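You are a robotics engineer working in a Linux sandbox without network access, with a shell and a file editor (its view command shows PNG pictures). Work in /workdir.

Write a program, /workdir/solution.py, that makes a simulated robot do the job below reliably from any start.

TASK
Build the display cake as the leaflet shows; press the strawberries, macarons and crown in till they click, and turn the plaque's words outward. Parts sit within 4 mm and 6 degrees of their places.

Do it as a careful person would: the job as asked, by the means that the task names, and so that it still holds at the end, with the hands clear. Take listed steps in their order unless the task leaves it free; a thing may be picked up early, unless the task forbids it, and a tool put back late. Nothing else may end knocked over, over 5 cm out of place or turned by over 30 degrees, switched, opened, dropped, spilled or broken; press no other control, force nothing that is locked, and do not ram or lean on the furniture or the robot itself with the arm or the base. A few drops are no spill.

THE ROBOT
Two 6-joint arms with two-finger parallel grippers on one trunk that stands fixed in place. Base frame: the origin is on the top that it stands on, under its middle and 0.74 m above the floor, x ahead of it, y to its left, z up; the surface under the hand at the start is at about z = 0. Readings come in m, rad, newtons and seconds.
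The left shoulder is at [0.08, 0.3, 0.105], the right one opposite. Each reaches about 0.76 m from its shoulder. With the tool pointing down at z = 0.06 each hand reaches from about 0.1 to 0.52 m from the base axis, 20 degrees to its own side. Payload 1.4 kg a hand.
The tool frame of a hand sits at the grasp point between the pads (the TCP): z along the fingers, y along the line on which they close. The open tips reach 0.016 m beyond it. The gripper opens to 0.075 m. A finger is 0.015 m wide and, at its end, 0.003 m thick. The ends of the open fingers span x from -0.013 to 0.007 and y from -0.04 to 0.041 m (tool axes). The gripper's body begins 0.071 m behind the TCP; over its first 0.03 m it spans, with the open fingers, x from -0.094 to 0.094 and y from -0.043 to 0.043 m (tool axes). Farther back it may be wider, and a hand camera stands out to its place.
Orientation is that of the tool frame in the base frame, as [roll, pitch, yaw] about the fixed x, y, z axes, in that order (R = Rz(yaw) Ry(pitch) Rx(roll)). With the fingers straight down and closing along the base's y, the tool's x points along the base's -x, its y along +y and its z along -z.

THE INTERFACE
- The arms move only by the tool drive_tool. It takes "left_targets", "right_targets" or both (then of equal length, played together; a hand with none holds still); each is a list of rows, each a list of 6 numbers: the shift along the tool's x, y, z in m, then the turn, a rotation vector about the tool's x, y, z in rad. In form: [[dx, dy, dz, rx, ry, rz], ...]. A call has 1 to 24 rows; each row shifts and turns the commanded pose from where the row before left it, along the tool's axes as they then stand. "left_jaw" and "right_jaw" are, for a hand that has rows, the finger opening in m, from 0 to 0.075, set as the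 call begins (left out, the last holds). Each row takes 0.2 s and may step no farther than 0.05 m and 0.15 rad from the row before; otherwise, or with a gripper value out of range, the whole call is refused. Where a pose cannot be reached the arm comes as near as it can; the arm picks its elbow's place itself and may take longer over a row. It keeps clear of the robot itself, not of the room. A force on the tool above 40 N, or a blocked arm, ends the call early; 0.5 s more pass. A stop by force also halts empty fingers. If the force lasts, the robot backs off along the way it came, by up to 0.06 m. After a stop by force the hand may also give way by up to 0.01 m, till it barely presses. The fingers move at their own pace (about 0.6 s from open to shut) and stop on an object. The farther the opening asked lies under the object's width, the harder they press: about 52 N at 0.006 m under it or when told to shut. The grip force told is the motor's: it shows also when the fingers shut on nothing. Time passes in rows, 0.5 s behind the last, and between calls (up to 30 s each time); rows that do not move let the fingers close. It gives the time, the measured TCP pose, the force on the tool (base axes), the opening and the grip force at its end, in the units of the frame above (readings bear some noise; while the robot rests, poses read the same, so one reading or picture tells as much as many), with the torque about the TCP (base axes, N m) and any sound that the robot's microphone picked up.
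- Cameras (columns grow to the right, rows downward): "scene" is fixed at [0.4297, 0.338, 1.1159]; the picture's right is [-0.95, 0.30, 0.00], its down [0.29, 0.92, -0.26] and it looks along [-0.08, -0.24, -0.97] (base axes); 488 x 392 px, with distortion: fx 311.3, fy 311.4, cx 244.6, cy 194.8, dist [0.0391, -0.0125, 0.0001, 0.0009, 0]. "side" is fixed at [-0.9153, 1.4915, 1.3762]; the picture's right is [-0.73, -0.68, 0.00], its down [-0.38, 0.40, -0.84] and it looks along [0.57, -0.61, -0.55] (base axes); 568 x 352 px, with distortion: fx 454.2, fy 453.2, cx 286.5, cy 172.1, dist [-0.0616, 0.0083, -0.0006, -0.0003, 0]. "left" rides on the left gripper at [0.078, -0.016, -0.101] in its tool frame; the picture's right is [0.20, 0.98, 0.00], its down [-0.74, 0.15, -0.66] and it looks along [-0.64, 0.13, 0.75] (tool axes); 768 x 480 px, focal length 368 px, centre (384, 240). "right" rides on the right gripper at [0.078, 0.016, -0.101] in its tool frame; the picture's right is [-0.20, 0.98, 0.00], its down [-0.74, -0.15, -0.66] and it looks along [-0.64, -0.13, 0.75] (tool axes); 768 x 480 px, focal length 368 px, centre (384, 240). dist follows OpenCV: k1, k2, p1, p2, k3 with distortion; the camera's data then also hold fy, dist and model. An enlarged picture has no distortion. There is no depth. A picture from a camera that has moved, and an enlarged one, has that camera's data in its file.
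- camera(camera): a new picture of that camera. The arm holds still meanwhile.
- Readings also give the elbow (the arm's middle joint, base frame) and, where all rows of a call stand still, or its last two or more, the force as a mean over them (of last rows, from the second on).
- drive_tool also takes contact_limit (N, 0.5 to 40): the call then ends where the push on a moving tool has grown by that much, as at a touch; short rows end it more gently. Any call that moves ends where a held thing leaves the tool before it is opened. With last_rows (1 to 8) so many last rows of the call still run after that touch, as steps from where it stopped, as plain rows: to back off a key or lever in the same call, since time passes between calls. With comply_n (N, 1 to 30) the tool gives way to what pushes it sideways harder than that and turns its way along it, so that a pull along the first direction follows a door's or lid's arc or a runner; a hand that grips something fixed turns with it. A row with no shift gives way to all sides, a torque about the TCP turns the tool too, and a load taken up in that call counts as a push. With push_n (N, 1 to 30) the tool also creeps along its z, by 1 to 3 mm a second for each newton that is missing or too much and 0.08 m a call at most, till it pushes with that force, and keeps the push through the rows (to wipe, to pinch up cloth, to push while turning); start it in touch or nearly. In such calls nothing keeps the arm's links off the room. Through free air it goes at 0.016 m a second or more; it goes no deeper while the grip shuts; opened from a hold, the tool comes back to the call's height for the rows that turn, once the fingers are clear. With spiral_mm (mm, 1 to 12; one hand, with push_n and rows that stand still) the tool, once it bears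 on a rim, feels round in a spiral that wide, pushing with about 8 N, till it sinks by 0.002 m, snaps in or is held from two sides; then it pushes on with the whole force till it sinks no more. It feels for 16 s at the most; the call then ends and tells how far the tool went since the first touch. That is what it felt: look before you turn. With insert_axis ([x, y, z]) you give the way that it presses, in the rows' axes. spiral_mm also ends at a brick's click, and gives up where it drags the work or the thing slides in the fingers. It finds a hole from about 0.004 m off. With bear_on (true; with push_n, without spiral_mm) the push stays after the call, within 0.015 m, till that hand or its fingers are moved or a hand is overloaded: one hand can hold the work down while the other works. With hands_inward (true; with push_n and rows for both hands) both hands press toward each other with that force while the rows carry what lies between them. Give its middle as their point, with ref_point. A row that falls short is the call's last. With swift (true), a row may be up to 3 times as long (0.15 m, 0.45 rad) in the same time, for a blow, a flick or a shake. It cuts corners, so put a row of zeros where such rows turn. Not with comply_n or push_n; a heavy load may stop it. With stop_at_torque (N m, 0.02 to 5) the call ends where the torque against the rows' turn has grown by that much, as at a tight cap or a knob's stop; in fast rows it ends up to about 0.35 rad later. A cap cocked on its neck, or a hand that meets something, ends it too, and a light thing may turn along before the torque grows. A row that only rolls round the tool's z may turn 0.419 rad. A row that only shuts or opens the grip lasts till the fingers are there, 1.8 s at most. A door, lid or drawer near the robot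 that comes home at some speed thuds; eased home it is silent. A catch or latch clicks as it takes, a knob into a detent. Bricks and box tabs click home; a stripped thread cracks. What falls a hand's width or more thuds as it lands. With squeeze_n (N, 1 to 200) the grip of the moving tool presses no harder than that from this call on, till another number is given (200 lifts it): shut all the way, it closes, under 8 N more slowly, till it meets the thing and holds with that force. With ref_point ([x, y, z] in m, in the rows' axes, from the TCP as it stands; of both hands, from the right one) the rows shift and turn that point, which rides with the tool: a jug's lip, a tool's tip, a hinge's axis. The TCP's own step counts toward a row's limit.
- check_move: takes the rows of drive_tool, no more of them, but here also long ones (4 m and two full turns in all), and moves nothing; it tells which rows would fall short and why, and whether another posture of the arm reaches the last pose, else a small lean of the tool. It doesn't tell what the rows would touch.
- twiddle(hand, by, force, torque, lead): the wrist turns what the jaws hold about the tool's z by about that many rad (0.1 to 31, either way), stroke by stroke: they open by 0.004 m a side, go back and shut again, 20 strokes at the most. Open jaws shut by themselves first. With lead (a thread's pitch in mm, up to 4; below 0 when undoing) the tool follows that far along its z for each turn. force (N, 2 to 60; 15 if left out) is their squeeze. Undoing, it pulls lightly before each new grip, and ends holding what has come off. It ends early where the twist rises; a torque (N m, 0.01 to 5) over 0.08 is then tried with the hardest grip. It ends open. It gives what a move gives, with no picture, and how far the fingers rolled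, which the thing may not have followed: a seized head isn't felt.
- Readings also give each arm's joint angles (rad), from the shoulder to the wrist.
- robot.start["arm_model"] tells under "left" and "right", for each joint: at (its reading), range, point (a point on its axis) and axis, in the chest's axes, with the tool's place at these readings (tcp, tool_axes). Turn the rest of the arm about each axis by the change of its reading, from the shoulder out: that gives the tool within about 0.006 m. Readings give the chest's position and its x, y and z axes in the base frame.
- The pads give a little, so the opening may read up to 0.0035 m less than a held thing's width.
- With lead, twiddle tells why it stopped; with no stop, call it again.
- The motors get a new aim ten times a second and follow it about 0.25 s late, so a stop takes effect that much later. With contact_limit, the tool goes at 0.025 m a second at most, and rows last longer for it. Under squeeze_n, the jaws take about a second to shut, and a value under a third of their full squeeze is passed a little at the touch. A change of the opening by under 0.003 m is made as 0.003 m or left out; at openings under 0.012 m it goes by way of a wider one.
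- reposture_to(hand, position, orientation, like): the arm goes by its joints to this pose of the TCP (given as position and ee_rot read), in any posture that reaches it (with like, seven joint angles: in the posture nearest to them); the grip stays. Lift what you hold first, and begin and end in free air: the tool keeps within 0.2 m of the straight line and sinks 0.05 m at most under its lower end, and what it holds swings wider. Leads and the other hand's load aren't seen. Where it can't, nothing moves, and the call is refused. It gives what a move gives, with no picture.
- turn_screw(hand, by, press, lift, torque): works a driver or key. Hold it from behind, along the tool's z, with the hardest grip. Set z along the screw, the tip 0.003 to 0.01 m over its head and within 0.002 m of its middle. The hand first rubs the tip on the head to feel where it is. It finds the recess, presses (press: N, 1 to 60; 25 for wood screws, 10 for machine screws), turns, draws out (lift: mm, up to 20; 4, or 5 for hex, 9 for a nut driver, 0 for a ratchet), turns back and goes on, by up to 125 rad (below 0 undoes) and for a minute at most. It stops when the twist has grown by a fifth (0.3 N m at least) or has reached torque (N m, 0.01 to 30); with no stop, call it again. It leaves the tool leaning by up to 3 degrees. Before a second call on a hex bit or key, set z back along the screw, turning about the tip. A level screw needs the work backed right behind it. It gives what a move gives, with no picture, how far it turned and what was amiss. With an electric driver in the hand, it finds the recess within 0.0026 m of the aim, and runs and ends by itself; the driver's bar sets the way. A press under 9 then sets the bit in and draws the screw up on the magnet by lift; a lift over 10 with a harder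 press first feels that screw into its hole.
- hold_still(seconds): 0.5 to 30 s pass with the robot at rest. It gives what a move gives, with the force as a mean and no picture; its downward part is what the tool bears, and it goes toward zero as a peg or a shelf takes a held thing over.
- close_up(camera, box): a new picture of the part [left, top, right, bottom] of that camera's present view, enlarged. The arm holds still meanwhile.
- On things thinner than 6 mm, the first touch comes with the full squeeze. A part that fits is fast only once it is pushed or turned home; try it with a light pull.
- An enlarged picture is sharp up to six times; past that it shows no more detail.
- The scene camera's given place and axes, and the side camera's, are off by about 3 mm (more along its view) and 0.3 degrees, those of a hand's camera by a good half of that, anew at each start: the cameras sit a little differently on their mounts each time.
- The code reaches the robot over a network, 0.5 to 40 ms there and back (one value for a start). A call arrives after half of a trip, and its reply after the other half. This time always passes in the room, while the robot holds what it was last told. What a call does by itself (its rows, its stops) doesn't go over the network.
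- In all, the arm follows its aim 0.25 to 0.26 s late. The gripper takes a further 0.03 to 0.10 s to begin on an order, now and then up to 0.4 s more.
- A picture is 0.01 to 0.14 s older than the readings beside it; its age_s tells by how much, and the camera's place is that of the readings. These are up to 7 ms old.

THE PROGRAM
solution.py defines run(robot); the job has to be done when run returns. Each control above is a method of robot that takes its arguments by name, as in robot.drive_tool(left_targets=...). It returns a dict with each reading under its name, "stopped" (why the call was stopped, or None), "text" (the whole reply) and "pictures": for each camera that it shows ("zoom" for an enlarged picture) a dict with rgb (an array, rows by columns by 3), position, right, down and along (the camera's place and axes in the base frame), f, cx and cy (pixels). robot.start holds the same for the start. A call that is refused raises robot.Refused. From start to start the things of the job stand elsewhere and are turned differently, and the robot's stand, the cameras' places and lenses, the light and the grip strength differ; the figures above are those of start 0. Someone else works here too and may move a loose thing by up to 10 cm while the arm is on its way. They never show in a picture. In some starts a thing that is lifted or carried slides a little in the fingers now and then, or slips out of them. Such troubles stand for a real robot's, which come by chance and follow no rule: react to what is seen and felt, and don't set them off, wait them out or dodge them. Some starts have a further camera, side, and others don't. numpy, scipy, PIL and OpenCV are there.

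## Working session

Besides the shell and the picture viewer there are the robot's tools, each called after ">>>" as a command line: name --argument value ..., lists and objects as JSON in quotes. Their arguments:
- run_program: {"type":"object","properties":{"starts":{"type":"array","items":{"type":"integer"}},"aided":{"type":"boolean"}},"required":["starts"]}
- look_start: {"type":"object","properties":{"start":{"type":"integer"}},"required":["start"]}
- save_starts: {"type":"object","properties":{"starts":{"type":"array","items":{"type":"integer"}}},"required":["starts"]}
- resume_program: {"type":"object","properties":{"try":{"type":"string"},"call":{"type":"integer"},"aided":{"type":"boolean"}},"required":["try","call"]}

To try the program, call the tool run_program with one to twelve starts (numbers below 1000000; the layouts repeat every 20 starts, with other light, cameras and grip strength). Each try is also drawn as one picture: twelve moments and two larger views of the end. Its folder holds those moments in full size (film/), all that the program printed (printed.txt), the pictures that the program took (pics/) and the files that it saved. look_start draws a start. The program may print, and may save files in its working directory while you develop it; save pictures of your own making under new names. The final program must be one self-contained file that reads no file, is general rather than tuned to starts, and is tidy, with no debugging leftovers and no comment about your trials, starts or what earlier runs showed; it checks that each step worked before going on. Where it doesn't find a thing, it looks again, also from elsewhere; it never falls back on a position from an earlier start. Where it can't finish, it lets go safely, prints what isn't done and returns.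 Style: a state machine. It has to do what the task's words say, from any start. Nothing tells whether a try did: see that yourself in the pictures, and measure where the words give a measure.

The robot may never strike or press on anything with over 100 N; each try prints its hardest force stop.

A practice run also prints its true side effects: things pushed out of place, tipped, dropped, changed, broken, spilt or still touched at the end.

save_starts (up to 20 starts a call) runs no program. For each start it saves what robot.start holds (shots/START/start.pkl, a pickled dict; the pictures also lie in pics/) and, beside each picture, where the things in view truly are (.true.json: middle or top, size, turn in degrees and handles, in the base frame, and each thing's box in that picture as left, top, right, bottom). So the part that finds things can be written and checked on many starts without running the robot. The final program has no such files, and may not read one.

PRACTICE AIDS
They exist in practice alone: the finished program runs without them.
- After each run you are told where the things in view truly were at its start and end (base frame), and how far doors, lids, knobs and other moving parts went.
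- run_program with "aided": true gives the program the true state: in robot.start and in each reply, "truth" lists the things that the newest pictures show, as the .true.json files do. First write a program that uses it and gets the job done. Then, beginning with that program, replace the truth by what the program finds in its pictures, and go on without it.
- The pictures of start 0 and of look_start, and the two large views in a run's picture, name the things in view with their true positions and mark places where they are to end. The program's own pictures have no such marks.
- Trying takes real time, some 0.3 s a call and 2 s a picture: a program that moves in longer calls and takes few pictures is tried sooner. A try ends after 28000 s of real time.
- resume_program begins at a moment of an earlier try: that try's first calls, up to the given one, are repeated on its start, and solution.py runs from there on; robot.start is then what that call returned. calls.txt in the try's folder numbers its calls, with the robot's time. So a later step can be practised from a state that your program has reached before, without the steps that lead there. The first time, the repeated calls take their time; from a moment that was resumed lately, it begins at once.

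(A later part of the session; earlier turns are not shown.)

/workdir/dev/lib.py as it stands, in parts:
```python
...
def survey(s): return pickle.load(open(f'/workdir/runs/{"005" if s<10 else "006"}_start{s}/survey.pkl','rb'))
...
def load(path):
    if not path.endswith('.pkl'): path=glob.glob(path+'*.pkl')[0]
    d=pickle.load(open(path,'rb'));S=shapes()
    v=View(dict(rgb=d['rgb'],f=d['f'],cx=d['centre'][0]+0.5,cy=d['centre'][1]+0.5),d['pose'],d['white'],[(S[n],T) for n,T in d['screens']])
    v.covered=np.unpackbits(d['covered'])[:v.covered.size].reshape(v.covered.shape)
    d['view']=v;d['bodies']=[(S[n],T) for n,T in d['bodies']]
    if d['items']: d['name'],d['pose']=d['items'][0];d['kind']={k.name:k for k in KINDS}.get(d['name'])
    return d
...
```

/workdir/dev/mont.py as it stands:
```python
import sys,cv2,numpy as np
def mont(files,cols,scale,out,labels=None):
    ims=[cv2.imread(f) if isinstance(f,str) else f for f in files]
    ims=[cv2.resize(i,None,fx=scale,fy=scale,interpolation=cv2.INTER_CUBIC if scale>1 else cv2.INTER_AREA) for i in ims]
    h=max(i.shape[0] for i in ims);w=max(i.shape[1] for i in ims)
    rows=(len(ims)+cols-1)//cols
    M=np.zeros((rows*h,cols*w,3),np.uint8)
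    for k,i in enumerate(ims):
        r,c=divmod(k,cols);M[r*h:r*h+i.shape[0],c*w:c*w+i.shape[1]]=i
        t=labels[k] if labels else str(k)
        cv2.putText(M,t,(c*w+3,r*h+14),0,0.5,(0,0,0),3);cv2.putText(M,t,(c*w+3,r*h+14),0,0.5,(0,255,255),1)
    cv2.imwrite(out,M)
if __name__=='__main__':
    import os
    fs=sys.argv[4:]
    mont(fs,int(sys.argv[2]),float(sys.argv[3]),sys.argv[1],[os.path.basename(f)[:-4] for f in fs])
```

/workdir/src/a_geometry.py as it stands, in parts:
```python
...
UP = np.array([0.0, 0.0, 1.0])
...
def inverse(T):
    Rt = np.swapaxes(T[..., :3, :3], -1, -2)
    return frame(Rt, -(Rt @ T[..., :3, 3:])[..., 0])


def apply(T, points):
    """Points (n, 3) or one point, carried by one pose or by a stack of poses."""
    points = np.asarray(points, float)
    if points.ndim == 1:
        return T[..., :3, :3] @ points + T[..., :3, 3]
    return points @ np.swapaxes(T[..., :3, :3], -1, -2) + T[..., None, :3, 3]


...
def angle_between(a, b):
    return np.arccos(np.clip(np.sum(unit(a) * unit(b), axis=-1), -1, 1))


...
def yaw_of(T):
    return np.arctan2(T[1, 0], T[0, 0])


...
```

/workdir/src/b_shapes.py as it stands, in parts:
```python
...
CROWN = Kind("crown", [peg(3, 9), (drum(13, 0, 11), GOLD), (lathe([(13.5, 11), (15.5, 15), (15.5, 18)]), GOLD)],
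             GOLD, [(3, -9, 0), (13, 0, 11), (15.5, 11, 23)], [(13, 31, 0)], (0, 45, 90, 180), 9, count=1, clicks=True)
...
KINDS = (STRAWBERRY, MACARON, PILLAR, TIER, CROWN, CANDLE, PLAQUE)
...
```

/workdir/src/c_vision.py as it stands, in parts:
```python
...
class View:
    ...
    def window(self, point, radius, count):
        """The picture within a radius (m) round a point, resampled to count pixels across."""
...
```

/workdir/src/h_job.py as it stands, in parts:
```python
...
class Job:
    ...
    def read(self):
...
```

View /workdir/start0/pics/000_scene.png

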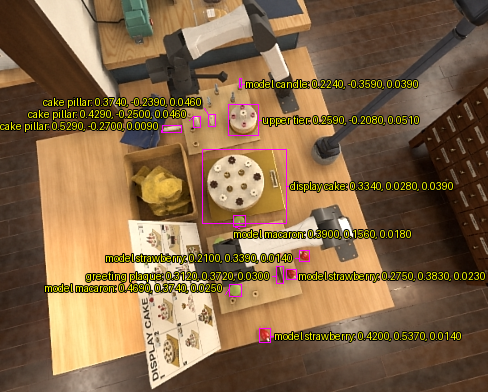

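```bash
cd /workdir; grep -v "   >> heard\|_seat sh\|PRESS$\|check_macaron" runs/012_start0/printed.txt | cut -c1-200 | awk '{t=substr($0,2,4)+0; if (t>=630 || $0 !~ /^\[/) print}' | grep -v "bear False" | awk 'NR<=135'
```

```text
[ 638] d065_look_macaron q 0.76 sh 0.69 moved [-2.   0.2  2.9] turned 1 TRUE err [82.5 57.1 10.2] tilt 1/156
[ 644]    take True w 37.1 F [ 2.  -1.  -0.7] shift [ 0.   0.2 -0.1]
[ 645] d066_held_macaron w 37.1 q 0.63 sh 0.64 moved [-0.1  0.2 -0.2] angle 10->10 side -0.7 TRUE err [82.4 57.  54.3] tilt 1/156
[ 645] PLACE left seat 5 merit -0.6 angle 10 w 39 tool tilt 10 cpu 0.3
[ 649] d068_held_macaron w 37.1 q 0.56 sh 0.63 moved [ 0.2 -0.4  0.2] angle 10->10 side -0.9 TRUE err [-1.3 -0.1 -0.1] tilt 1/1
[ 654]    lower True [ 0.1  0.1  1.3  0.6 -8.2 -5.2]
[ 715] PICK left macaron tilt 1 at [455. 289.  25.] merit -1.1 angle 10 w 38 tool tilt 10 cpu 0.6
[ 719] d076_look_macaron q 0.73 sh 0.60 moved [-0.8 -0.5  2.3] turned 35 TRUE err [-2.7 -0.5  2.5] tilt 35/0
[ 725]    take True w 36.7 F [ 0.6 -0.3 -0.5] shift [ 0.1 -0.3 -0. ]
[ 726] d077_held_macaron w 36.7 q 0.53 sh 0.64 moved [1.4 0.3 0.6] angle -20->14 side -2.8 TRUE err [-1.7  0.7 -0.1] tilt 1/1
[ 726] PLACE left seat 6 merit -0.5 angle 14 w 39 tool tilt 14 cpu 0.3
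[ 732] d079_held_macaron w 36.7 q 0.24 sh 0.65 moved [ 0.4 -0.1 -0.1] angle 14->14 side -2.5 TRUE err [-0.8  0.   0.3] tilt 1/1
[ 739]    lower True [-0.4 -0.4  1.8 -5.  -5.5 -7.7]
[ 799] PICK left macaron tilt 0 at [471. 365.  25.] merit -1.4 angle 20 w 38 tool tilt 20 cpu 0.5
[ 808] d087_look_macaron q 0.61 sh 0.61 moved [-0.5 -1.7  0.8] turned 1 TRUE err [-1.6 -1.5  0.8] tilt 0/0
[ 813]    take True w 37.1 F [2.5 0.4 0.8] shift [ 0.  -0.4  0.2]
[ 815] d088_held_macaron w 37.1 q 0.38 sh 0.66 moved [-2.8  0.2 -2.6] angle 20->19 side 0.8 TRUE err [-2.3  0.6 -1.5] tilt 1/1
[ 815] PLACE left seat 4 merit -0.8 angle 19 w 39 tool tilt 19 cpu 0.3
[ 821] d090_held_macaron w 37.1 q 0.55 sh 0.67 moved [ 0.4  0.1 -0.3] angle 19->19 side 1.3 TRUE err [-1.2  0.1  0.5] tilt 1/2
[ 827]    lower True [  0.7   0.7   1.    1.7 -10.2  -4.1]
[ 890] PICK left macaron tilt 158 at [391. 147.  19.] merit -9.4 angle -170 w 38 tool tilt 12 cpu 0.3
[ 895] d098_look_macaron q 0.55 sh 0.68 moved [ 0.4 -1.2  2.7] turned 4 TRUE err [-1.8 -1.7  3.3] tilt 157/157
[ 901]    take True w 37.4 F [ 1.6 -0.5  0.3] shift [ 1.1 -0.3  0.2]
[ 903] d099_held_macaron w 37.4 q 0.33 sh 0.70 moved [-1.7 -0.8  0.5] angle -180->-178 side 3.2 TRUE err [-1.  -1.4  2. ] tilt 155/156
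[ 903] HAND_OVER right  merit -3.6 angle -30 w 38 tool tilt 98 cpu 1.1
[ 916] d100_offered_macaron w 37.4 q 0.50 sh 0.83 moved [ 1.8 -0.2 -4.6] angle -29->-30 side 0.3 TRUE err [-0.9 -3.6 -1.6] tilt 120/119
[ 921]    take True w 37.1 F [-2.3 -0.4 -0.5] shift [0.5 0.  0.4]
[ 924] d101_held_macaron w 37.1 NONE
[ 924] PLACE right seat 7 merit -1.8 angle -30 w 39 tool tilt 30 cpu 0.1
[ 940] d103_held_macaron w 37.1 q 0.44 sh 0.60 moved [-0.   0.6  3.8] angle -30->-14 side 0.9 TRUE err [-0.5  1.6  2.7] tilt 17/2
[ 948]    lower False [-0.3  4.4  6.  28.9  3.9 -2.8]
[ 949] d105_held_macaron w 37.1 q 0.65 sh 0.89 moved [-1.5 -0.1 -1.6] angle -14->-38 side 1.8 TRUE err [-0.4  0.8  3. ] tilt 24/14
[ 951] d106_held_macaron w 37.1 q 0.62 sh 0.93 moved [ 0.1  0.1 -0.4] angle -38->-37 side 2.6 TRUE err [-0.5  0.9  3.5] tilt 23/14
[ 951] PLACE right seat 7 merit -1.5 angle -37 w 39 tool tilt 37 cpu 0.4
[ 955] d108_held_macaron w 37.1 q 0.57 sh 0.96 moved [ 0.1 -0.5  0.2] angle -37->-38 side 4.0 TRUE err [-1.5 -0.2  4.1] tilt 1/10
[ 962]    lower False [ 1.4  2.8 11.9 46.1 -6.9 -3.2]
[ 963] d110_held_macaron w 37.1 q 0.60 sh 0.96 moved [ 0.1 -0.   0.1] angle -38->-37 side 5.3 TRUE err [-1.1 -0.5  3.5] tilt 3/10
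[ 971]    lower False [  4.1   4.2  12.1  31.5 -37.9   7.7]
[ 972] d112_held_macaron w 37.1 q 0.59 sh 0.93 moved [-0.2 -0.2 -0.4] angle -37->-34 side 6.7 TRUE err [-1.  -1.   3.8] tilt 2/9
[ 980]    lower False [  4.5   4.5  12.4  43.4 -30.9   5. ]
[ 981] d114_held_macaron w 37.1 q 0.64 sh 0.95 moved [0.3 0.1 0.7] angle -34->-33 side 7.7 TRUE err [-1.  -0.4  3.6] tilt 2/8
[ 988]    lower False [  4.5   5.3  12.1  43.3 -27.8   1.8]
[ 989] d116_held_macaron w 37.1 q 0.74 sh 0.97 moved [ 0.3 -0.1 -0.9] angle -33->-34 side 7.9 TRUE err [-1.1 -0.2  3.6] tilt 1/9
[ 995]    lower False [-0.8 -0.4  7.8 25.3  7.7 -7.1]
[ 996] d118_held_macaron w 37.1 q 0.69 sh 0.96 moved [0.1 0.  0.7] angle -34->-34 side 8.1 TRUE err [-2.7  0.8  3.9] tilt 0/10
[1003]    lower False [-0.3  2.3 12.2 44.  -0.8  0.5]
[1004] d120_held_macaron w 37.1 q 0.59 sh 0.95 moved [-0.2  0.2 -0.5] angle -34->-33 side 8.7 TRUE err [-1.2  0.1  3.8] tilt 1/9
[1012]    lower False [ 1.   4.1 12.2 50.7 -6.8 -0.6]
[1013] d122_held_macaron w 37.1 q 0.66 sh 0.96 moved [ 0.  -0.3  0.6] angle -33->-32 side 9.8 TRUE err [-1.8  0.   4.1] tilt 4/8
[1021]    lower False [  3.1   3.8  12.2  49.6 -14.3   2.5]
[1022] d124_held_macaron w 37.1 q 0.62 sh 0.75 moved [ 0.  -0.4  0.4] angle -32->-28 side 10.8 TRUE err [-3.1  1.4  3.7] tilt 5/10
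[1030]    lower False [  4.1   4.3  11.7  47.1 -31.   11.1]
[1031] d126_held_macaron w 37.1 q 0.61 sh 0.73 moved [-1.3  0.2 -1.1] angle -28->-45 side 11.5 TRUE err [-1.9 -1.6  3. ] tilt 16/10
[1040]    lower False [ -3.6   9.6   7.5  60.1 -19.7  39.9]
[1041] d128_held_macaron w 37.1 q 0.59 sh 0.88 moved [ 0.7  0.3 -0.1] angle -45->-40 side 10.6 TRUE err [-1.1 -2.1  3.3] tilt 8/22
[1050]    lower False [-0.4  0.   7.7 19.8 -1.1  0.6]
[1051] d130_held_macaron w 37.1 q 0.67 sh 0.86 moved [-0.  -0.8  0.7] angle -40->-40 side 11.2 TRUE err [-1.9 -1.5  3.8] tilt 1/15
[1058]    lower False [  2.9   2.5  11.6  47.6 -33.7   7. ]
place: the macaron doesn't go into its seat
[1065] resurvey () {} cake [362.1  19.5] tilts st106 ca0 ca0 ca1 ca0 pl1 cr0 pi90 pi0 pi1 pi2
[1065] d134_held_macaron w 37.1 q 0.57 sh 0.83 moved [ 0.1  0.6 -0. ] angle -40->-39 side 11.2 TRUE err [-1.9  2.   2.4] tilt 89/78
[1065] PLACE right seat 7 merit -2.3 angle -39 w 39 tool tilt 41 cpu 0.3
[1073] d136_held_macaron w 37.1 q 0.59 sh 0.92 moved [ 0.2 -0.1 -0.2] angle -39->-36 side 10.0 TRUE err [-1.8 -1.2  4.1] tilt 4/16
[1080]    lower False [  1.7   4.2  11.7  46.1 -13.3   1.7]
[1081] d138_held_macaron w 37.1 q 0.66 sh 0.93 moved [ 0.3  0.3 -0.2] angle -36->-35 side 9.9 TRUE err [-1.8 -0.3  4. ] tilt 1/12
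[1088]    lower False [-0.9  0.  11.6 37.7 -0.3 -2.1]
[1090] d140_held_macaron w 37.1 q 0.64 sh 0.92 moved [-0.2 -0.1  0.5] angle -35->-35 side 10.2 TRUE err [-1.8 -0.8  3.4] tilt 2/13
[1097]    lower False [  1.5   4.1  11.7  50.6 -16.2  -0.9]
[1098] d142_held_macaron w 37.1 q 0.69 sh 0.92 moved [ 0.1  0.4 -0.4] angle -35->-34 side 9.3 TRUE err [-2.  -0.3  3. ] tilt 0/11
[1106]    lower False [  2.    5.5  12.4  47.  -20.9   7.3]
[1107] d144_held_macaron w 37.1 q 0.69 sh 0.93 moved [-0.2 -0.  -0.1] angle -34->-33 side 10.1 TRUE err [-0.8 -0.1  3.9] tilt 2/10
[1114]    lower False [  2.3   6.2  12.7  53.9 -17.3   3.1]
[1115] d146_held_macaron w 37.1 q 0.75 sh 0.96 moved [ 0.2 -0.3  0.2] angle -33->-35 side 10.2 TRUE err [-1.6 -0.7  3. ] tilt 1/12
[1123]    lower False [-0.1  4.2 12.2 48.5 -8.   0.8]
[1124] d148_held_macaron w 37.1 q 0.62 sh 0.93 moved [-0.3 -0.3 -0. ] angle -35->-35 side 10.1 TRUE err [-2.1 -0.8  3.5] tilt 1/11
[1132]    lower True [  2.4   7.9   5.6  25.1 -26.5   1.6]
check: the macaron isn't in its seat
[1150] resurvey () {} cake [362.7  22.5] tilts st106 ca0 ca0 ca1 ca0 pl1 cr0 pi90 pi0 pi1 pi2 ma7
[1150] CALIBRATE
[1150] PICK right macaron tilt 7 at [362. -24.  81.] merit -4.2 angle 30 w 38 tool tilt 23 cpu 0.3
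[1156] d153_look_macaron q 0.51 sh 0.60 moved [-3.4 -1.3 -1.6] turned 33 TRUE err [-1.6 -0.   0.5] tilt 37/37
[1158] d154_look_macaron q 0.50 sh 0.66 moved [ 0.1  0.1 -0.1] turned 0 TRUE err [-1.4  0.   0.5] tilt 37/37
[1165]    take True w 36.0 F [-3.3 -1.5 -0.6] shift [ 0.3  0.7 -0.1]
[1166] d155_held_macaron w 36.0 q 0.37 sh 0.70 moved [ 0.6 -0.  -0.9] angle 60->61 side 1.7 TRUE err [-1.2  0.6  0.4] tilt 38/37
[1166] PLACE right seat 7 merit -3.6 angle 61 w 38 tool tilt 61 cpu 0.1
[1171] d157_held_macaron w 36.0 NONE
[1178]    lower True [ 0.2  1.   2.  10.2 -5.4 -4.9]
[1243] PICK right pillar tilt 2 at [ 432. -260.   46.] merit -0.2 angle 20 w 15 tool tilt 19 cpu 3.3
[1250] d165_look_pillar q 0.73 sh 0.84 moved [-1.2  0.4  0.5] turned 2 TRUE err [-1.2  0.3  0.3] tilt 0/0
[1254]    take True w 13.9 F [-2.1  0.   0.8] shift [-0.  -0.1 -0.4]
[1256] d166_held_pillar w 13.9 q 0.33 sh 0.78 moved [-1.2  0.2 -0.6] angle 20->20 side -0.1 TRUE err [-0.9  0.4  0.6] tilt 1/0
[1256] PLACE right seat 10 merit -0.6 angle 20 w 16 tool tilt 20 cpu 0.3
[1261] d168_held_pillar w 13.9 NONE
[1267]    lower True [ -0.1  -0.2   1.5   2.1 -11.8   3.4]
[1270] d169_check_pillar True sh 0.73 [ 1.  -0.3  0.8 -6.4  7.  -2.9] nominal TRUE err [-1.5  0.6 -0.9] tilt 0/0
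[1270] PICK right pillar tilt 1 at [ 376. -248.   46.] merit -0.4 angle 30 w 18 tool tilt 29 cpu 2.4
[1276] d170_look_pillar q 0.62 sh 0.87 moved [-1.2 -0.5  1. ] turned 1 TRUE err [-1.7 -0.1  0.6] tilt 0/0
[1282]    take True w 16.3 F [1.3 0.  0.7] shift [0.4 0.5 1.7]
[1284] d171_held_pillar w 16.3 q 0.48 sh 0.86 moved [-0.3 -0.6 -0.1] angle 30->30 side 2.6 TRUE err [-1.5  0.2  1.3] tilt 3/3
[1284] PLACE right seat 11 merit -0.6 angle 30 w 18 tool tilt 30 cpu 0.3
[1288] d173_held_pillar w 16.3 NONE
[1295]    lower True [ -0.8   0.5   1.2   3.8 -11.4  -4.6]
[1298] d174_check_pillar True sh 0.68 [ 0.9  0.6  1.2  0.3  0.8 -0.5] nominal TRUE err [-1.  -0.4 -0.9] tilt 0/0
[1298] PICK right pillar tilt 0 at [ 393. -409.   35.] merit -0.4 angle 30 w 18 tool tilt 30 cpu 1.9
[1304] d175_look_pillar q 0.75 sh 0.65 moved [ 3.5 10.6  6.7] turned 2 TRUE err [ 2.8  2.9 -3.9] tilt 2/0
[1306] d176_look_pillar q 0.80 sh 0.83 moved [-2.9 -2.5  4.4] turned 2 TRUE err [-0.1  0.4  0.6] tilt 1/0
[1311]    take True w 16.7 F [-2.6  1.6 -0.6] shift [ 1.  -0.5  0.9]
[1312] d177_held_pillar w 16.7 q 0.62 sh 0.90 moved [-0.4 -0.2 -1. ] angle 30->29 side 1.4 TRUE err [-0.6  0.3  1.2] tilt 1/1
[1312] PLACE right seat 9 merit -0.8 angle 29 w 19 tool tilt 30 cpu 0.2
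[1319] d179_held_pillar w 16.7 q 0.25 sh 0.75 moved [ 0.4  0.2 -0.9] angle 29->29 side 1.4 TRUE err [-1.2 -0.6  0. ] tilt 0/0
[1326]    lower True [ 0.8 -0.7  1.   9.2 -2.4 -7. ]
[1330] d180_check_pillar True sh 0.77 [ 0.9 -0.   1.5  1.7  1.   8. ] nominal TRUE err [-1.5  0.1 -0.9] tilt 0/0
[1330] PICK right pillar tilt 90 at [ 532. -280.    8.] merit -15.8 angle -70 w 18 tool tilt 20 cpu 1.1
[1335] d181_look_pillar q 0.72 sh 0.84 moved [0.  0.8 1.1] turned 179 TRUE err [0.2 0.2 0.4] tilt 90/90
[1340]    take True w 16.0 F [-4.4  0.  -1. ] shift [-0.  -0.2  0. ]
[1342] d182_held_pillar w 16.0 q 0.30 sh 0.79 moved [-0.4  0.4 -0.6] angle -70->-70 side -0.5 TRUE err [-0.4 -0.1  0.3] tilt 89/90
[1342] HAND_OVER left  merit -1.1 angle 20 w 18 tool tilt 47 cpu 1.2
[1352] d183_offered_pillar w 16.0 NONE
hand_over: the left camera doesn't find the pillar in the other hand
[1361] resurvey () {} cake [362.7  22.4] tilts st106 ca0 ca0 ca1 ca0 pl1 cr0
[1361] d187_held_pillar w 16.0 q 0.48 sh 0.59 moved [ -1.2  -1.6 -19.7] angle -70->-125 side -0.4 TRUE err [-12.9   7.7  15.5] tilt 174/61
[1361] HAND_OVER left  merit -11.0 angle 50 w 18 tool tilt 72 cpu 0.8
[1376] d188_offered_pillar w 16.0 NONE
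hand_over: the left camera doesn't find the pillar in the other hand
[1390] resurvey () {} cake [362.7  22.5] tilts st106 ca0 ca0 ca1 ca0 pl1 cr0
[1390] d192_held_pillar w 16.0 q 0.52 sh 0.50 moved [ 11.    3.1 -20. ] angle -125->-170 side -3.2 TRUE err [-29.1  23.1  20.8] tilt 141/61
[1390] HAND_OVER left  merit -15.4 angle 30 w 18 tool tilt 71 cpu 1.1
[1403] d193_offered_pillar w 16.0 NONE
hand_over: the left camera doesn't find the pillar in the other hand
[1414] resurvey () {} cake [362.7  22.4] tilts st106 ca0 ca0 ca1 ca0 pl1 cr0
[1414] d197_held_pillar w 16.0 q 0.47 sh 0.45 moved [ 3.2 -0.2  3.4] angle -170->-168 side -3.0 TRUE err [-28.5  22.5  16.1] tilt 143/61
[1414] SET_DOWN
set_down: no place to set the pillar down
[1414] resurvey () {} cake [362.7  22.4] tilts st106 ca0 ca0 ca1 ca0 pl1 cr0
[1414] d201_held_pillar w 16.0 q 0.52 sh 0.47 moved [-6.5 -1.5  5.2] angle -168->-138 side -1.8 TRUE err [-22.6  16.7  17.6] tilt 173/61
```

View /workdir/runs/012_start0/film.png

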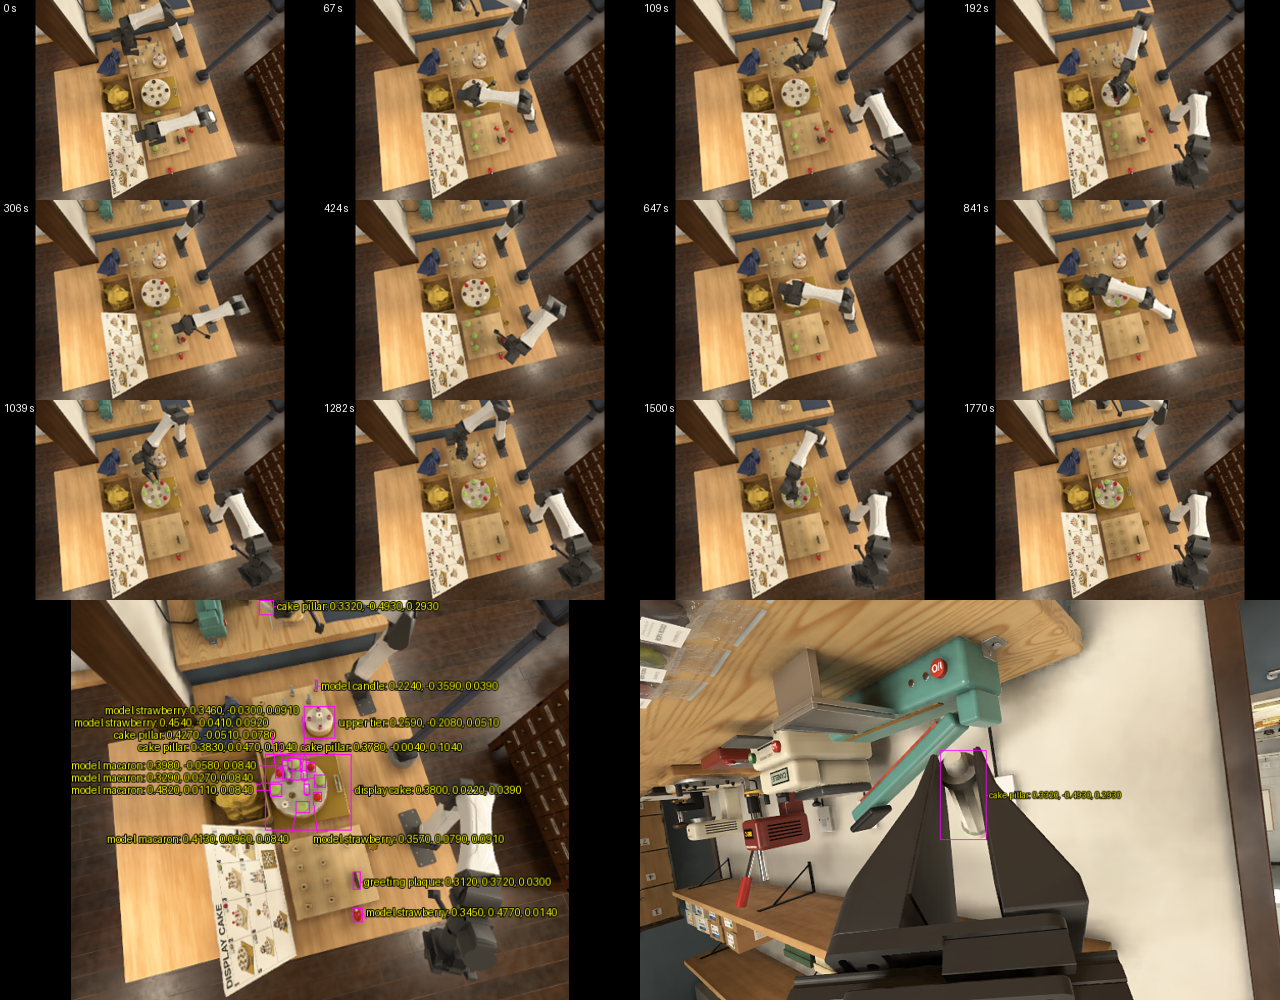

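```bash
cd /workdir; cat dev/t24.py dev/t28.py; python3 - <<'E'
import sys;sys.path.insert(0,'dev')
from lib import *
st=pickle.load(open('dev/stations.pkl','rb'))
print(type(st))
for s in range(20):
    sv,tr=survey(s)
    S=st[s] if not isinstance(st[s],(tuple,list)) else st[s][0]
    out=[]
    for t in tr[1:]:
        p=apply(inverse(S),np.array(t['centre']))*1000
        n=t['name'].split()[-1][:2]
        if n in('ca','ti','pl') and t['tilt']<3 : 
            if n!='ca': out.append('%s(%d,%d)'%(n,p[0],p[1]))
            continue
        out.append('%s%d(%d,%d,%d)'%(n,t['tilt'],p[0],p[1],p[2]) if t['tilt']>3 or n=='cr' else n)
    print(s,'st',(S[:2,3]*1000).round(),round(np.degrees(yaw_of(S))),len(tr),' '.join(out))
E
```

```text
import sys;a=sys.argv[1:];sys.argv.append('x')
exec(open('dev/t14.py').read())
ims=[];W={}
for s in (map(int,a) if a else ST):
    pics,tr=survey(s);w=World();w.station=ST[s];w.cake=SV[s][2];t=time.time()
    park=[arm_spheres(h,np.array([1.9*SIDE[h],-0.3,1.7,0.9,0,0]),0.075) for h in HANDS]
    for k in 'LRC':
        v=views[s][k];v.white=v.white*0.95
        for c,r in park: v.cover(c,r+0.008)
        for h in HANDS: v.cover(arm_base(h)+np.array([[0,0,0],[0,0,-0.06]]),[0.055]*2)
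    for kind in (TIER,STRAWBERRY,MACARON,CANDLE,PLAQUE,CROWN,PILLAR):
        for k in ('RCL' if kind in(TIER,CANDLE,PILLAR) else 'LCR'): w.find_parts(views[s][k],kind)
    msg=[];E=[]
    for T in tr[1:]:
        P=[p for p in w.parts if p.kind.name in T['name']]
        if not P: msg.append('NONE '+T['name']);continue
        p=min(P,key=lambda p:np.linalg.norm(p.middle-T['centre']));e=(p.middle-T['centre'])*1000;tilt=np.degrees(angle_between(p.pose[:3,2],UP))
        dt=min(abs(tilt-T['tilt']),abs(180-tilt-T['tilt']) if p.kind.reversible else 999);E.append(np.abs(np.r_[e,dt]))
        if np.linalg.norm(e)>6 or dt>15: msg.append(f"{p.kind.name} {e.round()} tilt {tilt:.0f}/{T['tilt']}")
    print(s,'%.1fs'%(time.time()-t),len(w.parts),np.median(E,0).round(1),'; '.join(msg))
    W[s]=(w.station,w.cake,[(p.kind.name,p.pose) for p in w.parts])
    if a:
        for k in 'LR': ims.append(draw(views[s][k],[(p.kind.shape,p.pose) for p in w.parts],scale=1.3))
if a: mont(ims,3,1,'view/a.png')
else: pickle.dump(W,open('dev/worlds.pkl','wb'))
# offline planning survey over the saved worlds
exec(open('dev/lib.py').read())
class FakeRobot:
    Refused=RuntimeError
    def __init__(s,n): s.start=pickle.load(open(f'shots/{n}/start.pkl','rb'))
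W=pickle.load(open('dev/worlds.pkl','rb'));KN={k.name:k for k in KINDS}
def setup(s):
    job=Job(FakeRobot(s));w=job.world;w.station,w.cake,ps=W[s];w.parts=[Part(KN[n],P) for n,P in ps]
    for a in job.arms: a.read=a.command=np.array([1.55*SIDE[a.hand],-0.9,1.9,1.0,0,0])
    for p in w.parts: p.words_known=True
    return job
def tilt(T): return round(float(np.degrees(angle_between(T[:3,2],UP))))
if __name__=='__main__':
  for s in map(int,sys.argv[1:]):
    job=setup(s);w=job.world;out=[];t=time.time()
    while True:
        st=job.choose()
        if st is State.REVIEW: break
        if st is State.SEARCH: ss=job.open_seats();out.append('NO %s %d/%d'%(ss[0].kind.name,len(ss),w.missing(ss[0].kind)));[setattr(x,'given_up',True) for x in ss];continue
        p=job.plan;arm,part=p.arm,p.part;arm.part,arm.hold,part.holder,arm.width=part,p.hold,arm,p.width-0.002;job.arm=arm;job.handovers=0
        txt='%s%d %s%.0f(%.0f)'%(part.kind.name[:2],tilt(part.pose),arm.hand[0].upper(),np.degrees(hold_angle(p.hold)),p.merit)
        job.look_at_hold=lambda a:True
        while True:
            st=job.inspect();p=job.plan
            if st is State.HAND_OVER:
                job.handovers+=1;arm.part=None;arm.width=0.075;arm=job.arm=p.arm;arm.part,arm.hold,part.holder,arm.width=part,p.hold,arm,p.width-0.002;txt+=' H%.0f(%.0f)'%(np.degrees(hold_angle(p.hold)),p.merit)
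            else: break
        if st is State.PLACE: txt+=' P(%.0f)'%p.merit;seat=job.seat
        else: txt+=' SETDOWN';seat=job.empty_seats(part.kind)[0]
        w.fill(seat,part);seat.clicked=True;part.holder=None;arm.part=None;arm.width=0.075
        if part.kind.clicks: txt+='p%.0f'%best_of(job.planner.press(a,seat) for a in job.arms).merit
        out.append(txt)
    print(s,'%.0fs'%(time.time()-t),' | '.join(out),flush=True)
<class 'dict'>
0 st [392.  25.] -4 16 pi90(157,-284,9) pi pi pi ti(-115,-242) pl(-105,340) st106(-142,348,23) ma st107(-204,299,14) ma156(-11,130,18) st107(-111,262,24) ma st107(-9,512,14)
1 st [333.  25.] 4 16 pi pi pi pi83(163,-410,12) ti(-100,-251) pl(-105,339) st106(-62,444,13) ma st107(-97,447,14) ma st107(-30,408,24)
2 st [360.  99.] 0 16 pi pi pi pi ti(-84,-216) pl(-104,339) st106(-153,409,23) ma38(101,394,23) st106(-55,437,13) ma st106(-58,375,23)
3 st [393. -15.] 7 16 pi pi pi pi ti(-65,-246) pl(-105,341) st107(-111,267,24) ma38(64,439,13) st107(-39,380,24) ma st106(-218,190,13)
4 st [351. 120.] 5 16 pi pi pi pi ti(-25,-233) pl(-104,339) st106(-130,362,23) ma st106(-48,350,23) ma st107(-59,456,14) ma st106(-206,271,13)
5 st [376.  13.] -4 16 pi pi pi80(64,-112,14) pi ti(-69,-223) pl(-104,339) st98(-188,239,14) ma38(67,438,13) st107(-47,281,24) ma st106(-84,455,13)
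6 st [ 398. -112.] 7 16 pi87(7,-127,16) pi pi pi ti(-87,-245) pl(-105,339) st89(-128,449,14) ma st106(-188,267,13) ma st
7 st [393.  -8.] 5 16 pi pi84(158,-352,12) pi pi ti(-111,-216) pl(-104,339) st106(-144,204,23) ma st106(-239,197,13) ma38(4,293,23) st107(-68,258,24)
8 st [ 353. -110.] -6 16 pi90(151,-199,9) pi pi pi ti(-57,-238) pl(-104,339) st107(-135,384,24) ma38(38,432,13) st107(-98,450,14) ma90(64,136,18) st106(-44,458,13)
9 st [348.  -5.] -3 16 pi pi pi pi90(-48,-471,9) ti(-76,-221) pl(-104,339) st107(-193,296,14) ma st106(-53,447,13) ma st99(-18,290,24)
10 st [361.  52.] -1 16 pi87(-3,-169,18) pi pi pi ti(-88,-225) pl(-104,339) st106(-44,372,23) ma st107(-19,285,24) ma st106(-14,454,13)
11 st [366.  13.] 6 16 pi pi pi pi ti(-64,-245) pl(-104,339) st106(-51,442,13) ma160(104,130,18) st106(-124,408,23) ma st107(-199,280,14)
12 st [403. -40.] -5 16 pi90(172,-246,9) pi pi90(79,-484,9) pi ti(-89,-232) pl(-104,339) st107(-96,257,24) ma st106(-69,329,23) ma st106(-58,463,13)
13 st [ 390. -105.] 6 16 pi pi pi pi ti(-64,-245) pl(-104,339) st107(-116,456,14) ma st106(-83,285,23) ma st107(-23,299,24) maTraceback (most recent call last):
  File "<stdin>", line 7, in <module>
KeyError: 14
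```

```bash
cd /workdir; cat dev/t14.py; python3 - <<'E'
import sys;sys.path.insert(0,'dev')
from lib import *
W=pickle.load(open('dev/worlds.pkl','rb'));KN={k.name:k for k in KINDS}
for s,(S,C,ps) in W.items():
    out=[]
    for n,P in ps:
        p=apply(inverse(S),apply(P,KN[n].shape.centre))*1000;t=np.degrees(angle_between(P[:3,2],UP))
        if n in('macaron','crown','candle') and (t>8 or n=='crown'): out.append('%s%d(%d,%d,%d)'%(n[:2],t,*p))
    c=inverse(S)@C
    print(s,len(ps),'cake',(c[:2,3]*1000).round(),round(np.degrees(yaw_of(c))),' '.join(out))
E
cat shots/0/pics/*scene*.true.json | head -c 1500
```

```text
__name__='x'
exec(open('dev/t13.py').read())
SV=pickle.load(open('dev/scenefix.pkl','rb'));ST={};views={}
for s,(fix,white,C,pts) in SV.items():
    pics,tr=survey(s);pl=[t for t in tr if 'plaque' in t['name']][0]
    M=np.array([[-105,340],[-140,-395.5],[-100,-348.5],[-45,-395.5],[-5,-348.5]])/1000
    P=frame(rot(2,np.radians(pl['yaw']+90)),np.r_[pts[0,:2],0])@frame(p=[0.105,-0.34,0])
    m=np.array([M[np.argmin(np.linalg.norm(M-p,axis=1))] for p in apply(inverse(P),pts)[:,:2]])
    r=least_squares(lambda x:(m@rot(2,x[2])[:2,:2].T+x[:2]-pts[:,:2]).ravel(),[P[0,3],P[1,3],yaw_of(P)])
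    ST[s]=frame(rot(2,r.x[2]),[r.x[0],r.x[1],0])
    views[s]={k:View(p,fix@camera_pose(p),white) for k,p in pics.items()}
pickle.dump(ST,open('dev/stations.pkl','wb'))
def avg(x0,x1,y0,y1,sc,z,keys=('scene','B','L','R','C')):
    L=[]
    for s in ST:
        im=None
        for k in keys:
            o,m=orthov(views[s][k],ST[s],x0,x1,y0,y1,sc,z)
            if im is None: im=o
            im[m]=o[m]
        L.append(im/views[s]['C'].white*225)
    im=np.clip(np.median(L,0),0,255)[...,::-1].astype('u1').copy()
    for x in np.arange(np.ceil(x0*20)/20,x1,0.05):
        cv2.putText(im,str(round(x*1000)),(0,int((x1-x)*sc)+4),0,0.4,(255,0,0))
        for y in np.arange(np.ceil(y0*20)/20,y1,0.05):
            cv2.drawMarker(im,(int(round((y1-y)*sc)),int(round((x1-x)*sc))),(255,0,0),0,5)
            cv2.putText(im,str(round(y*1000)),(int((y1-y)*sc)-12,10),0,0.4,(255,0,0))
    return im
if len(sys.argv)==1: cv2.imwrite('view/a.png',avg(-0.26,0.42,-0.62,0.62,1500,0.01))
0 19 cake [-33.  -3.] -3 ma157(-13,130,18) cr1(-192,245,13)
1 17 cake [-5.  3.] 0 ma28(90,436,13) ma37(57,232,23) ma8(2,134,14)
2 18 cake [-33.   0.] 8 ma32(73,256,23) ma31(99,197,23) ma38(98,394,23) cr1(-72,263,23)
3 19 cake [-0. -1.] 0 ma33(71,329,23) ma37(62,439,13) ma89(9,138,19) cr96(-203,308,15)
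4 19 cake [-0. -0.] 0 ma28(26,321,23) ma36(99,394,23) cr43(-115,278,22)
5 19 cake [-4. 18.] -1 ma36(67,437,13) cr0(-34,345,23)
6 19 cake [-9.  9.] 3 ma37(6,176,23) ma39(47,388,23) ma43(32,327,23) ma37(13,448,13) cr2(-95,265,23)
7 19 cake [0. 0.] 0 ma29(3,175,23) ma37(92,268,23) ma35(3,294,23) ma32(66,392,23) cr82(-196,255,16)
8 19 cake [-0. -1.] 0 ma37(36,431,13) ma89(62,136,19) cr0(-126,277,23)
9 12 cake [-16. -15.] 0 ma35(100,257,13) cr1(-166,219,23)
10 18 cake [-0. -1.] 0 ma32(55,439,13) ma10(-83,163,14) ma33(104,188,23) cr4(-72,285,23)
11 19 cake [-3. -6.] 0 ma35(14,252,23) ma30(104,131,13) ma36(18,324,22) ma88(8,135,19) cr46(-75,207,22)
12 19 cake [-0. -0.] 0 ma90(-38,136,18) cr4(-204,289,13)
13 18 cake [-47.   1.] 3 ma35(93,399,23) ma30(-96,169,23) ma35(7,408,23) ma34(103,260,23) cr2(-213,221,13)
15 19 cake [-17. -11.] -3 ma36(41,443,13) cr0(-219,203,13)
16 19 cake [-28.  11.] 2 ma27(-24,179,23) ma30(70,198,23) ma34(54,283,23) ma36(64,437,13) cr1(-99,194,23)
17 19 cake [-34.  -1.] 3 ma36(-47,191,23) ma34(71,264,23) ma35(26,316,23) ma38(22,445,13) cr89(-220,271,15)
18 16 cake [-0. -0.] 0 ma31(46,179,23) ma31(95,244,23) ma41(70,330,23) ma37(11,412,23) cr6(-96,196,23)
19 17 cake [-107.   19.] 2 ma36(-246,105,23) ma37(100,322,23) ma40(69,265,23) cr0(-30,452,13)
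{"time_s": 0.0, "things": [{"name": "display cake", "centre": [0.334, 0.028, 0.039], "size": [0.24, 0.27, 0.078], "yaw": -97.0, "tilt": 0, "foot_top_z": [0.0, 0.078], "box": [202, 149, 286, 223]}, {"name": "cake pillar", "centre": [0.529, -0.27, 0.009], "size": [0.018, 0.018, 0.071], "yaw": 85.0, "tilt": 90, "foot_top_z": [-0.002, 0.02], "box": [162, 125, 181, 132]}, {"name": "cake pillar", "centre": [0.429, -0.25, 0.046], "size": [0.018, 0.018, 0.071], "yaw": -112.0, "tilt": 0, "foot_top_z": [0.01, 0.081], "box": [193, 116, 200, 127]}, {"name": "cake pillar", "centre": [0.391, -0.392, 0.046], "size": [0.018, 0.018, 0.071], "yaw": 78.0, "tilt": 0, "foot_top_z": [0.01, 0.081]}, {"name": "cake pillar", "centre": [0.374, -0.239, 0.046], "size": [0.018, 0.018, 0.071], "yaw": -36.0, "tilt": 0, "foot_top_z": [0.01, 0.081], "box": [208, 114, 215, 126]}, {"name": "upper tier", "centre": [0.259, -0.208, 0.051], "size": [0.112, 0.112, 0.081], "yaw": -57.0, "tilt": 0, "foot_top_z": [0.01, 0.091], "box": [228, 104, 258, 135]}, {"name": "model candle", "centre": [0.362, -0.322, 0.039], "size": [0.008, 0.008, 0.057], "yaw": -94.0, "tilt": 0, "foot_top_z": [0.01, 0.067]}, {"name": "model candle", "centre": [0.224, -0.359, 0.039], "size": [0.008, 0.008, 0.057], "yaw": -94.0, "tilt": 0, "foot_top_z": [0.01, 0.067], "box": [239, 78, 241, 87]}, {"name": "greeting plaque", "centre": [0.312, 0.372, 0.03], "size": [0.056, 0.006, 0.04], "yaw": -94.0, "tilt": 0, "foot_top_z": [0.01, 0.05], "box": [2
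```

```bash
cd /workdir; python3 - <<'E'
import json,glob
for s in range(20):
    seen={}
    for f in glob.glob(f'shots/{s}/pics/*.true.json'):
        for t in json.load(open(f))['things']:
            seen[(t['name'],tuple(t['centre']))]=t
    print(s,len(seen),[(t['name'][-5:],t['size'],t['tilt'],t['foot_top_z']) for t in seen.values() if 'crown' in t['name']], 'ma',sorted(t['tilt'] for t in seen.values() if 'macaron' in t['name']),'st',sorted(t['tilt'] for t in seen.values() if 'straw' in t['name']),'ca',sorted(t['tilt'] for t in seen.values() if 'candle' in t['name']))
print(set(k[0] for k in seen))
E
ls runs/009_start12 runs/009_start18 runs/008_start8 runs/010_start0 runs/011_start0| head -60
```

```text
0 16 [] ma [0, 0, 156] st [106, 107, 107, 107] ca [0, 0]
1 16 [] ma [0, 0] st [106, 107, 107] ca [0, 0, 0, 0]
2 16 [] ma [0, 38] st [106, 106, 106] ca [0, 0, 0, 0]
3 16 [] ma [0, 38] st [106, 107, 107] ca [0, 0, 0, 0]
4 16 [] ma [0, 0, 0] st [106, 106, 106, 107] ca [0, 0]
5 16 [] ma [0, 38] st [98, 106, 107] ca [0, 0, 0, 0]
6 16 [] ma [0, 0] st [0, 89, 106] ca [0, 0, 0, 0]
7 16 [] ma [0, 38] st [106, 106, 107] ca [0, 0, 0, 0]
8 16 [] ma [38, 90] st [106, 107, 107] ca [0, 0, 0, 0]
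9 16 [] ma [0, 0] st [99, 106, 107] ca [0, 0, 0, 0]
10 16 [] ma [0, 0] st [106, 106, 107] ca [0, 0, 0, 0]
11 16 [] ma [0, 160] st [106, 106, 107] ca [0, 0, 0, 0]
12 16 [] ma [0, 0] st [106, 106, 107] ca [0, 0, 0, 0]
13 16 [] ma [0, 0, 0] st [106, 107, 107] ca [0, 0, 0]
14 16 [] ma [0, 41] st [106, 107, 119] ca [0, 0, 0, 0]
15 16 [] ma [38, 38] st [106, 106, 107] ca [0, 0, 0, 0]
16 16 [] ma [0, 38] st [106, 106, 107] ca [0, 0, 0, 0]
17 16 [] ma [0, 0, 38] st [106, 107, 107] ca [0, 0, 0]
18 16 [] ma [0, 0] st [0, 106, 107] ca [0, 0, 0, 0]
19 16 [] ma [0, 0] st [106, 106, 119] ca [0, 0, 0, 0]
{'cake pillar', 'model macaron', 'model candle', 'greeting plaque', 'display cake', 'model strawberry', 'upper tier'}
runs/008_start8:
calls.txt
film
film.png
geo.pkl
pics
printed.txt
solution.py

runs/009_start12:
calls.txt
d001_look_strawberry.jpg
d001_look_strawberry.pkl
d002_held_strawberry.jpg
d002_held_strawberry.pkl
d003_cake.jpg
d003_cake.pkl
d004_held_strawberry.jpg
d004_held_strawberry.pkl
d005_look_strawberry.jpg
d005_look_strawberry.pkl
d006_look_strawberry.jpg
d006_look_strawberry.pkl
d007_held_strawberry.jpg
d007_held_strawberry.pkl
film
film.png
log.txt
pics
printed.txt
solution.py

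runs/009_start18:
calls.txt
d001_look_strawberry.jpg
d001_look_strawberry.pkl
d002_held_strawberry.jpg
d002_held_strawberry.pkl
film
film.png
log.txt
pics
printed.txt
solution.py

runs/010_start0:
calls.txt
film
film.png
log.txt
pics
printed.txt
solution.py

runs/011_start0:
calls.txt
film
film.png
log.txt
pics
```

```bash
cd /workdir; cat > dev/t29.py <<'E'
import sys;sys.argv.append('x')
exec(open('dev/t14.py').read())
W=pickle.load(open('dev/worlds.pkl','rb'));ims=[]
for s,(S,C,ps) in W.items():
    for n,P in ps:
        if n=='crown':
            v=views[s]['L'];w=v.window(apply(P,CROWN.shape.centre),0.03,200)
            im=np.ascontiguousarray(w.rgb[...,::-1]).astype('u1');cv2.putText(im,'%d t%d'%(s,np.degrees(angle_between(P[:3,2],UP))),(2,14),0,0.5,(255,0,0));ims.append(im)
mont(ims,6,1,'view/a.png')
E
python3 dev/t29.py; python3 - <<'E'
import pickle
d=pickle.load(open('/workdir/runs/008_start8/geo.pkl','rb'))
print(type(d),len(d))
try:
    for k,v in d.items(): print(k,type(v))
except Exception as e:
    for v in d: print(type(v), len(v) if hasattr(v,'__len__') else '')
E
cat dev/collect2.py | head -45
```

```text
<class 'tuple'> 3
<class 'list'> 26
<class 'list'> 16
<class 'dict'> 2
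def run(robot):
    b=Bot(robot);rng=np.random.default_rng(1)
    C=np.array(robot.start['truth'][0]['centre']);C[2]=0.07
    Tk=frame(rot(2,np.radians(-6)),[C[0],C[1],0])
    def safe(h,q):
        P,r=arm_spheres(h,q,0.075)
        low=np.where((P[...,0]<0.15),0.05,0.11)
        ok=(P[...,2]-r>low)&((P[...,0]+r<C[0]+0.15+0.3*P[...,2])|(P[...,1]+r<C[1])|(P[...,2]-r>0.36))&(np.hypot(P[...,0],P[...,1])-r>0.06)
        ok&=(np.hypot(P[...,0]-0.06,P[...,1]+0.3*SIDE[h])-r>0.2)
        ok[...,:-11]&=np.hypot(P[...,:-11,0]-0.06,P[...,:-11,1]-0.3*SIDE[h])-r[:-11]>0.08
        return ok.all(-1)&(joint_room(q)>0.06)
    park={h:np.array([1.9*SIDE[h],-0.3,1.7,0.9,0,0]) for h in SIDE}
    b.goq(**{h:np.r_[b.q[h][0],-0.3,1.7,0.9,0,0] for h in SIDE})
    data=[]
    jobs={'left':[('straw',[0.259,0.287,0.024],0.06),('macedge',[0.432,0.019,0.018],0.06),('mac',[0.295,0.035,0.025],0.06),('crown',[0.262,0.17,0.026],0.06),('plaque',[0.285,0.239,0.03],0.08),('holder',apply(Tk,[-0.118,0,0.015]),0.08)],
          'right':[('pillar',[0.393,-0.36,0.046],0.09),('pillarl',[0.483,-0.324,0.009],0.09),('tier',[0.271,-0.341,0.051],0.13),('candle',[0.217,-0.446,0.039],0.08),('cream',apply(Tk,[-0.035,-0.055,0.07]),0.06),('gold',apply(Tk,[0,-0.025,0.07]),0.06),('cake',apply(Tk,[0.02,0,0.05]),0.2)]}
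    for h in HANDS:
        home=np.array([0,-0.3,1.7,0.9,0,0])
        b.goq(**{OTHER[h]:park[OTHER[h]]})
        b.goq(**{h:home})
        Q=rng.uniform(JOINT_LOW,JOINT_HIGH,(600000,6));Q[:,0]=rng.uniform(-1.6,1.0,len(Q))*SIDE[h];Q[:,1]=rng.uniform(-1.2,1.2,len(Q))
        Tc=forward(h,Q)@b.mount[h]
        for name,X,size in jobs[h]:
            X=np.array(X)
            c=apply(inverse(Tc),X);u=c[:,0]/c[:,2];v=c[:,1]/c[:,2];el=unit(Tc[:,:3,3]-X)[:,2]
            ok=np.nonzero((c[:,2]>0.14)&(c[:,2]<0.36)&(abs(u)<0.4)&(v>-0.42)&(v<-0.3))[0]
            ok=ok[safe(h,Q[ok])]
            for sign in (1,-1):
                for i in ok[np.argsort(sign*el[ok]+0.3*c[ok,2])]:
                    if safe(h,np.linspace(home,Q[i],20)).all():break
                if not safe(h,np.linspace(b.q[h],Q[i],25)).all(): b.goq(**{h:home})
                b.goq(**{h:Q[i]})
                p=robot.camera(camera=h)['pictures'][h]
                x=apply(inverse(camT(p)),X);uu=384+368.5*x[0]/x[2];vv=240+368.5*x[1]/x[2];hh=max(368.5*(size+0.05)/x[2]/2,40);ww=hh*1.6
                uu=np.clip(uu,ww,768-ww);vv=np.clip(vv,hh,480-hh)
                z=robot.close_up(camera=h,box=[int(uu-ww),int(vv-hh),int(uu+ww),int(vv+hh)])['pictures']['zoom']
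                data.append(dict(name=name,hand=h,cmd=Q[i],reply={k:v for k,v in b.r.items() if k not in('pictures','truth')},pic=p,zoom=z,X=X))
        b.goq(**{h:home})
    pickle.dump((data,robot.start['truth'],b.mount),open('geo.pkl','wb'))
```

View /workdir/view/a.png

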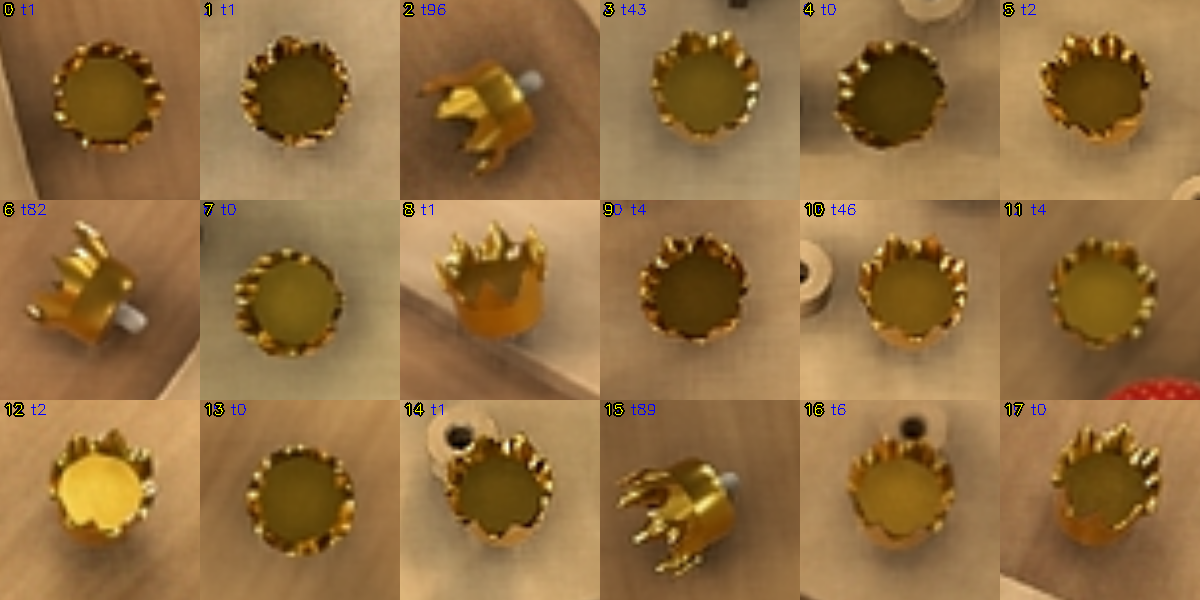

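```bash
cd /workdir; python3 - <<'E'
import sys;sys.path.insert(0,'dev')
from lib import *
data,tr,mount=pickle.load(open('runs/008_start8/geo.pkl','rb'))
ims=[]
for d in data:
    if d['name'] in('crown','tier','plaque','candle','holder'):
        ims.append(d['zoom']['rgb'][:,100:668,::-1].copy())
mont(ims,4,0.68,'view/a.png')
print([ (t['name'],t['size']) for t in tr])
E
```

```text
[('display cake', [0.24, 0.27, 0.078]), ('cake pillar', [0.018, 0.018, 0.071]), ('cake pillar', [0.018, 0.018, 0.071]), ('cake pillar', [0.018, 0.018, 0.071]), ('cake pillar', [0.018, 0.018, 0.071]), ('upper tier', [0.112, 0.112, 0.081]), ('model candle', [0.008, 0.008, 0.057]), ('model candle', [0.008, 0.008, 0.057]), ('model candle', [0.008, 0.008, 0.057]), ('model candle', [0.008, 0.008, 0.057]), ('greeting plaque', [0.056, 0.006, 0.04]), ('model strawberry', [0.03, 0.03, 0.043]), ('model macaron', [0.038, 0.038, 0.03]), ('model strawberry', [0.03, 0.03, 0.043]), ('model macaron', [0.038, 0.038, 0.03]), ('model strawberry', [0.03, 0.03, 0.043])]
```

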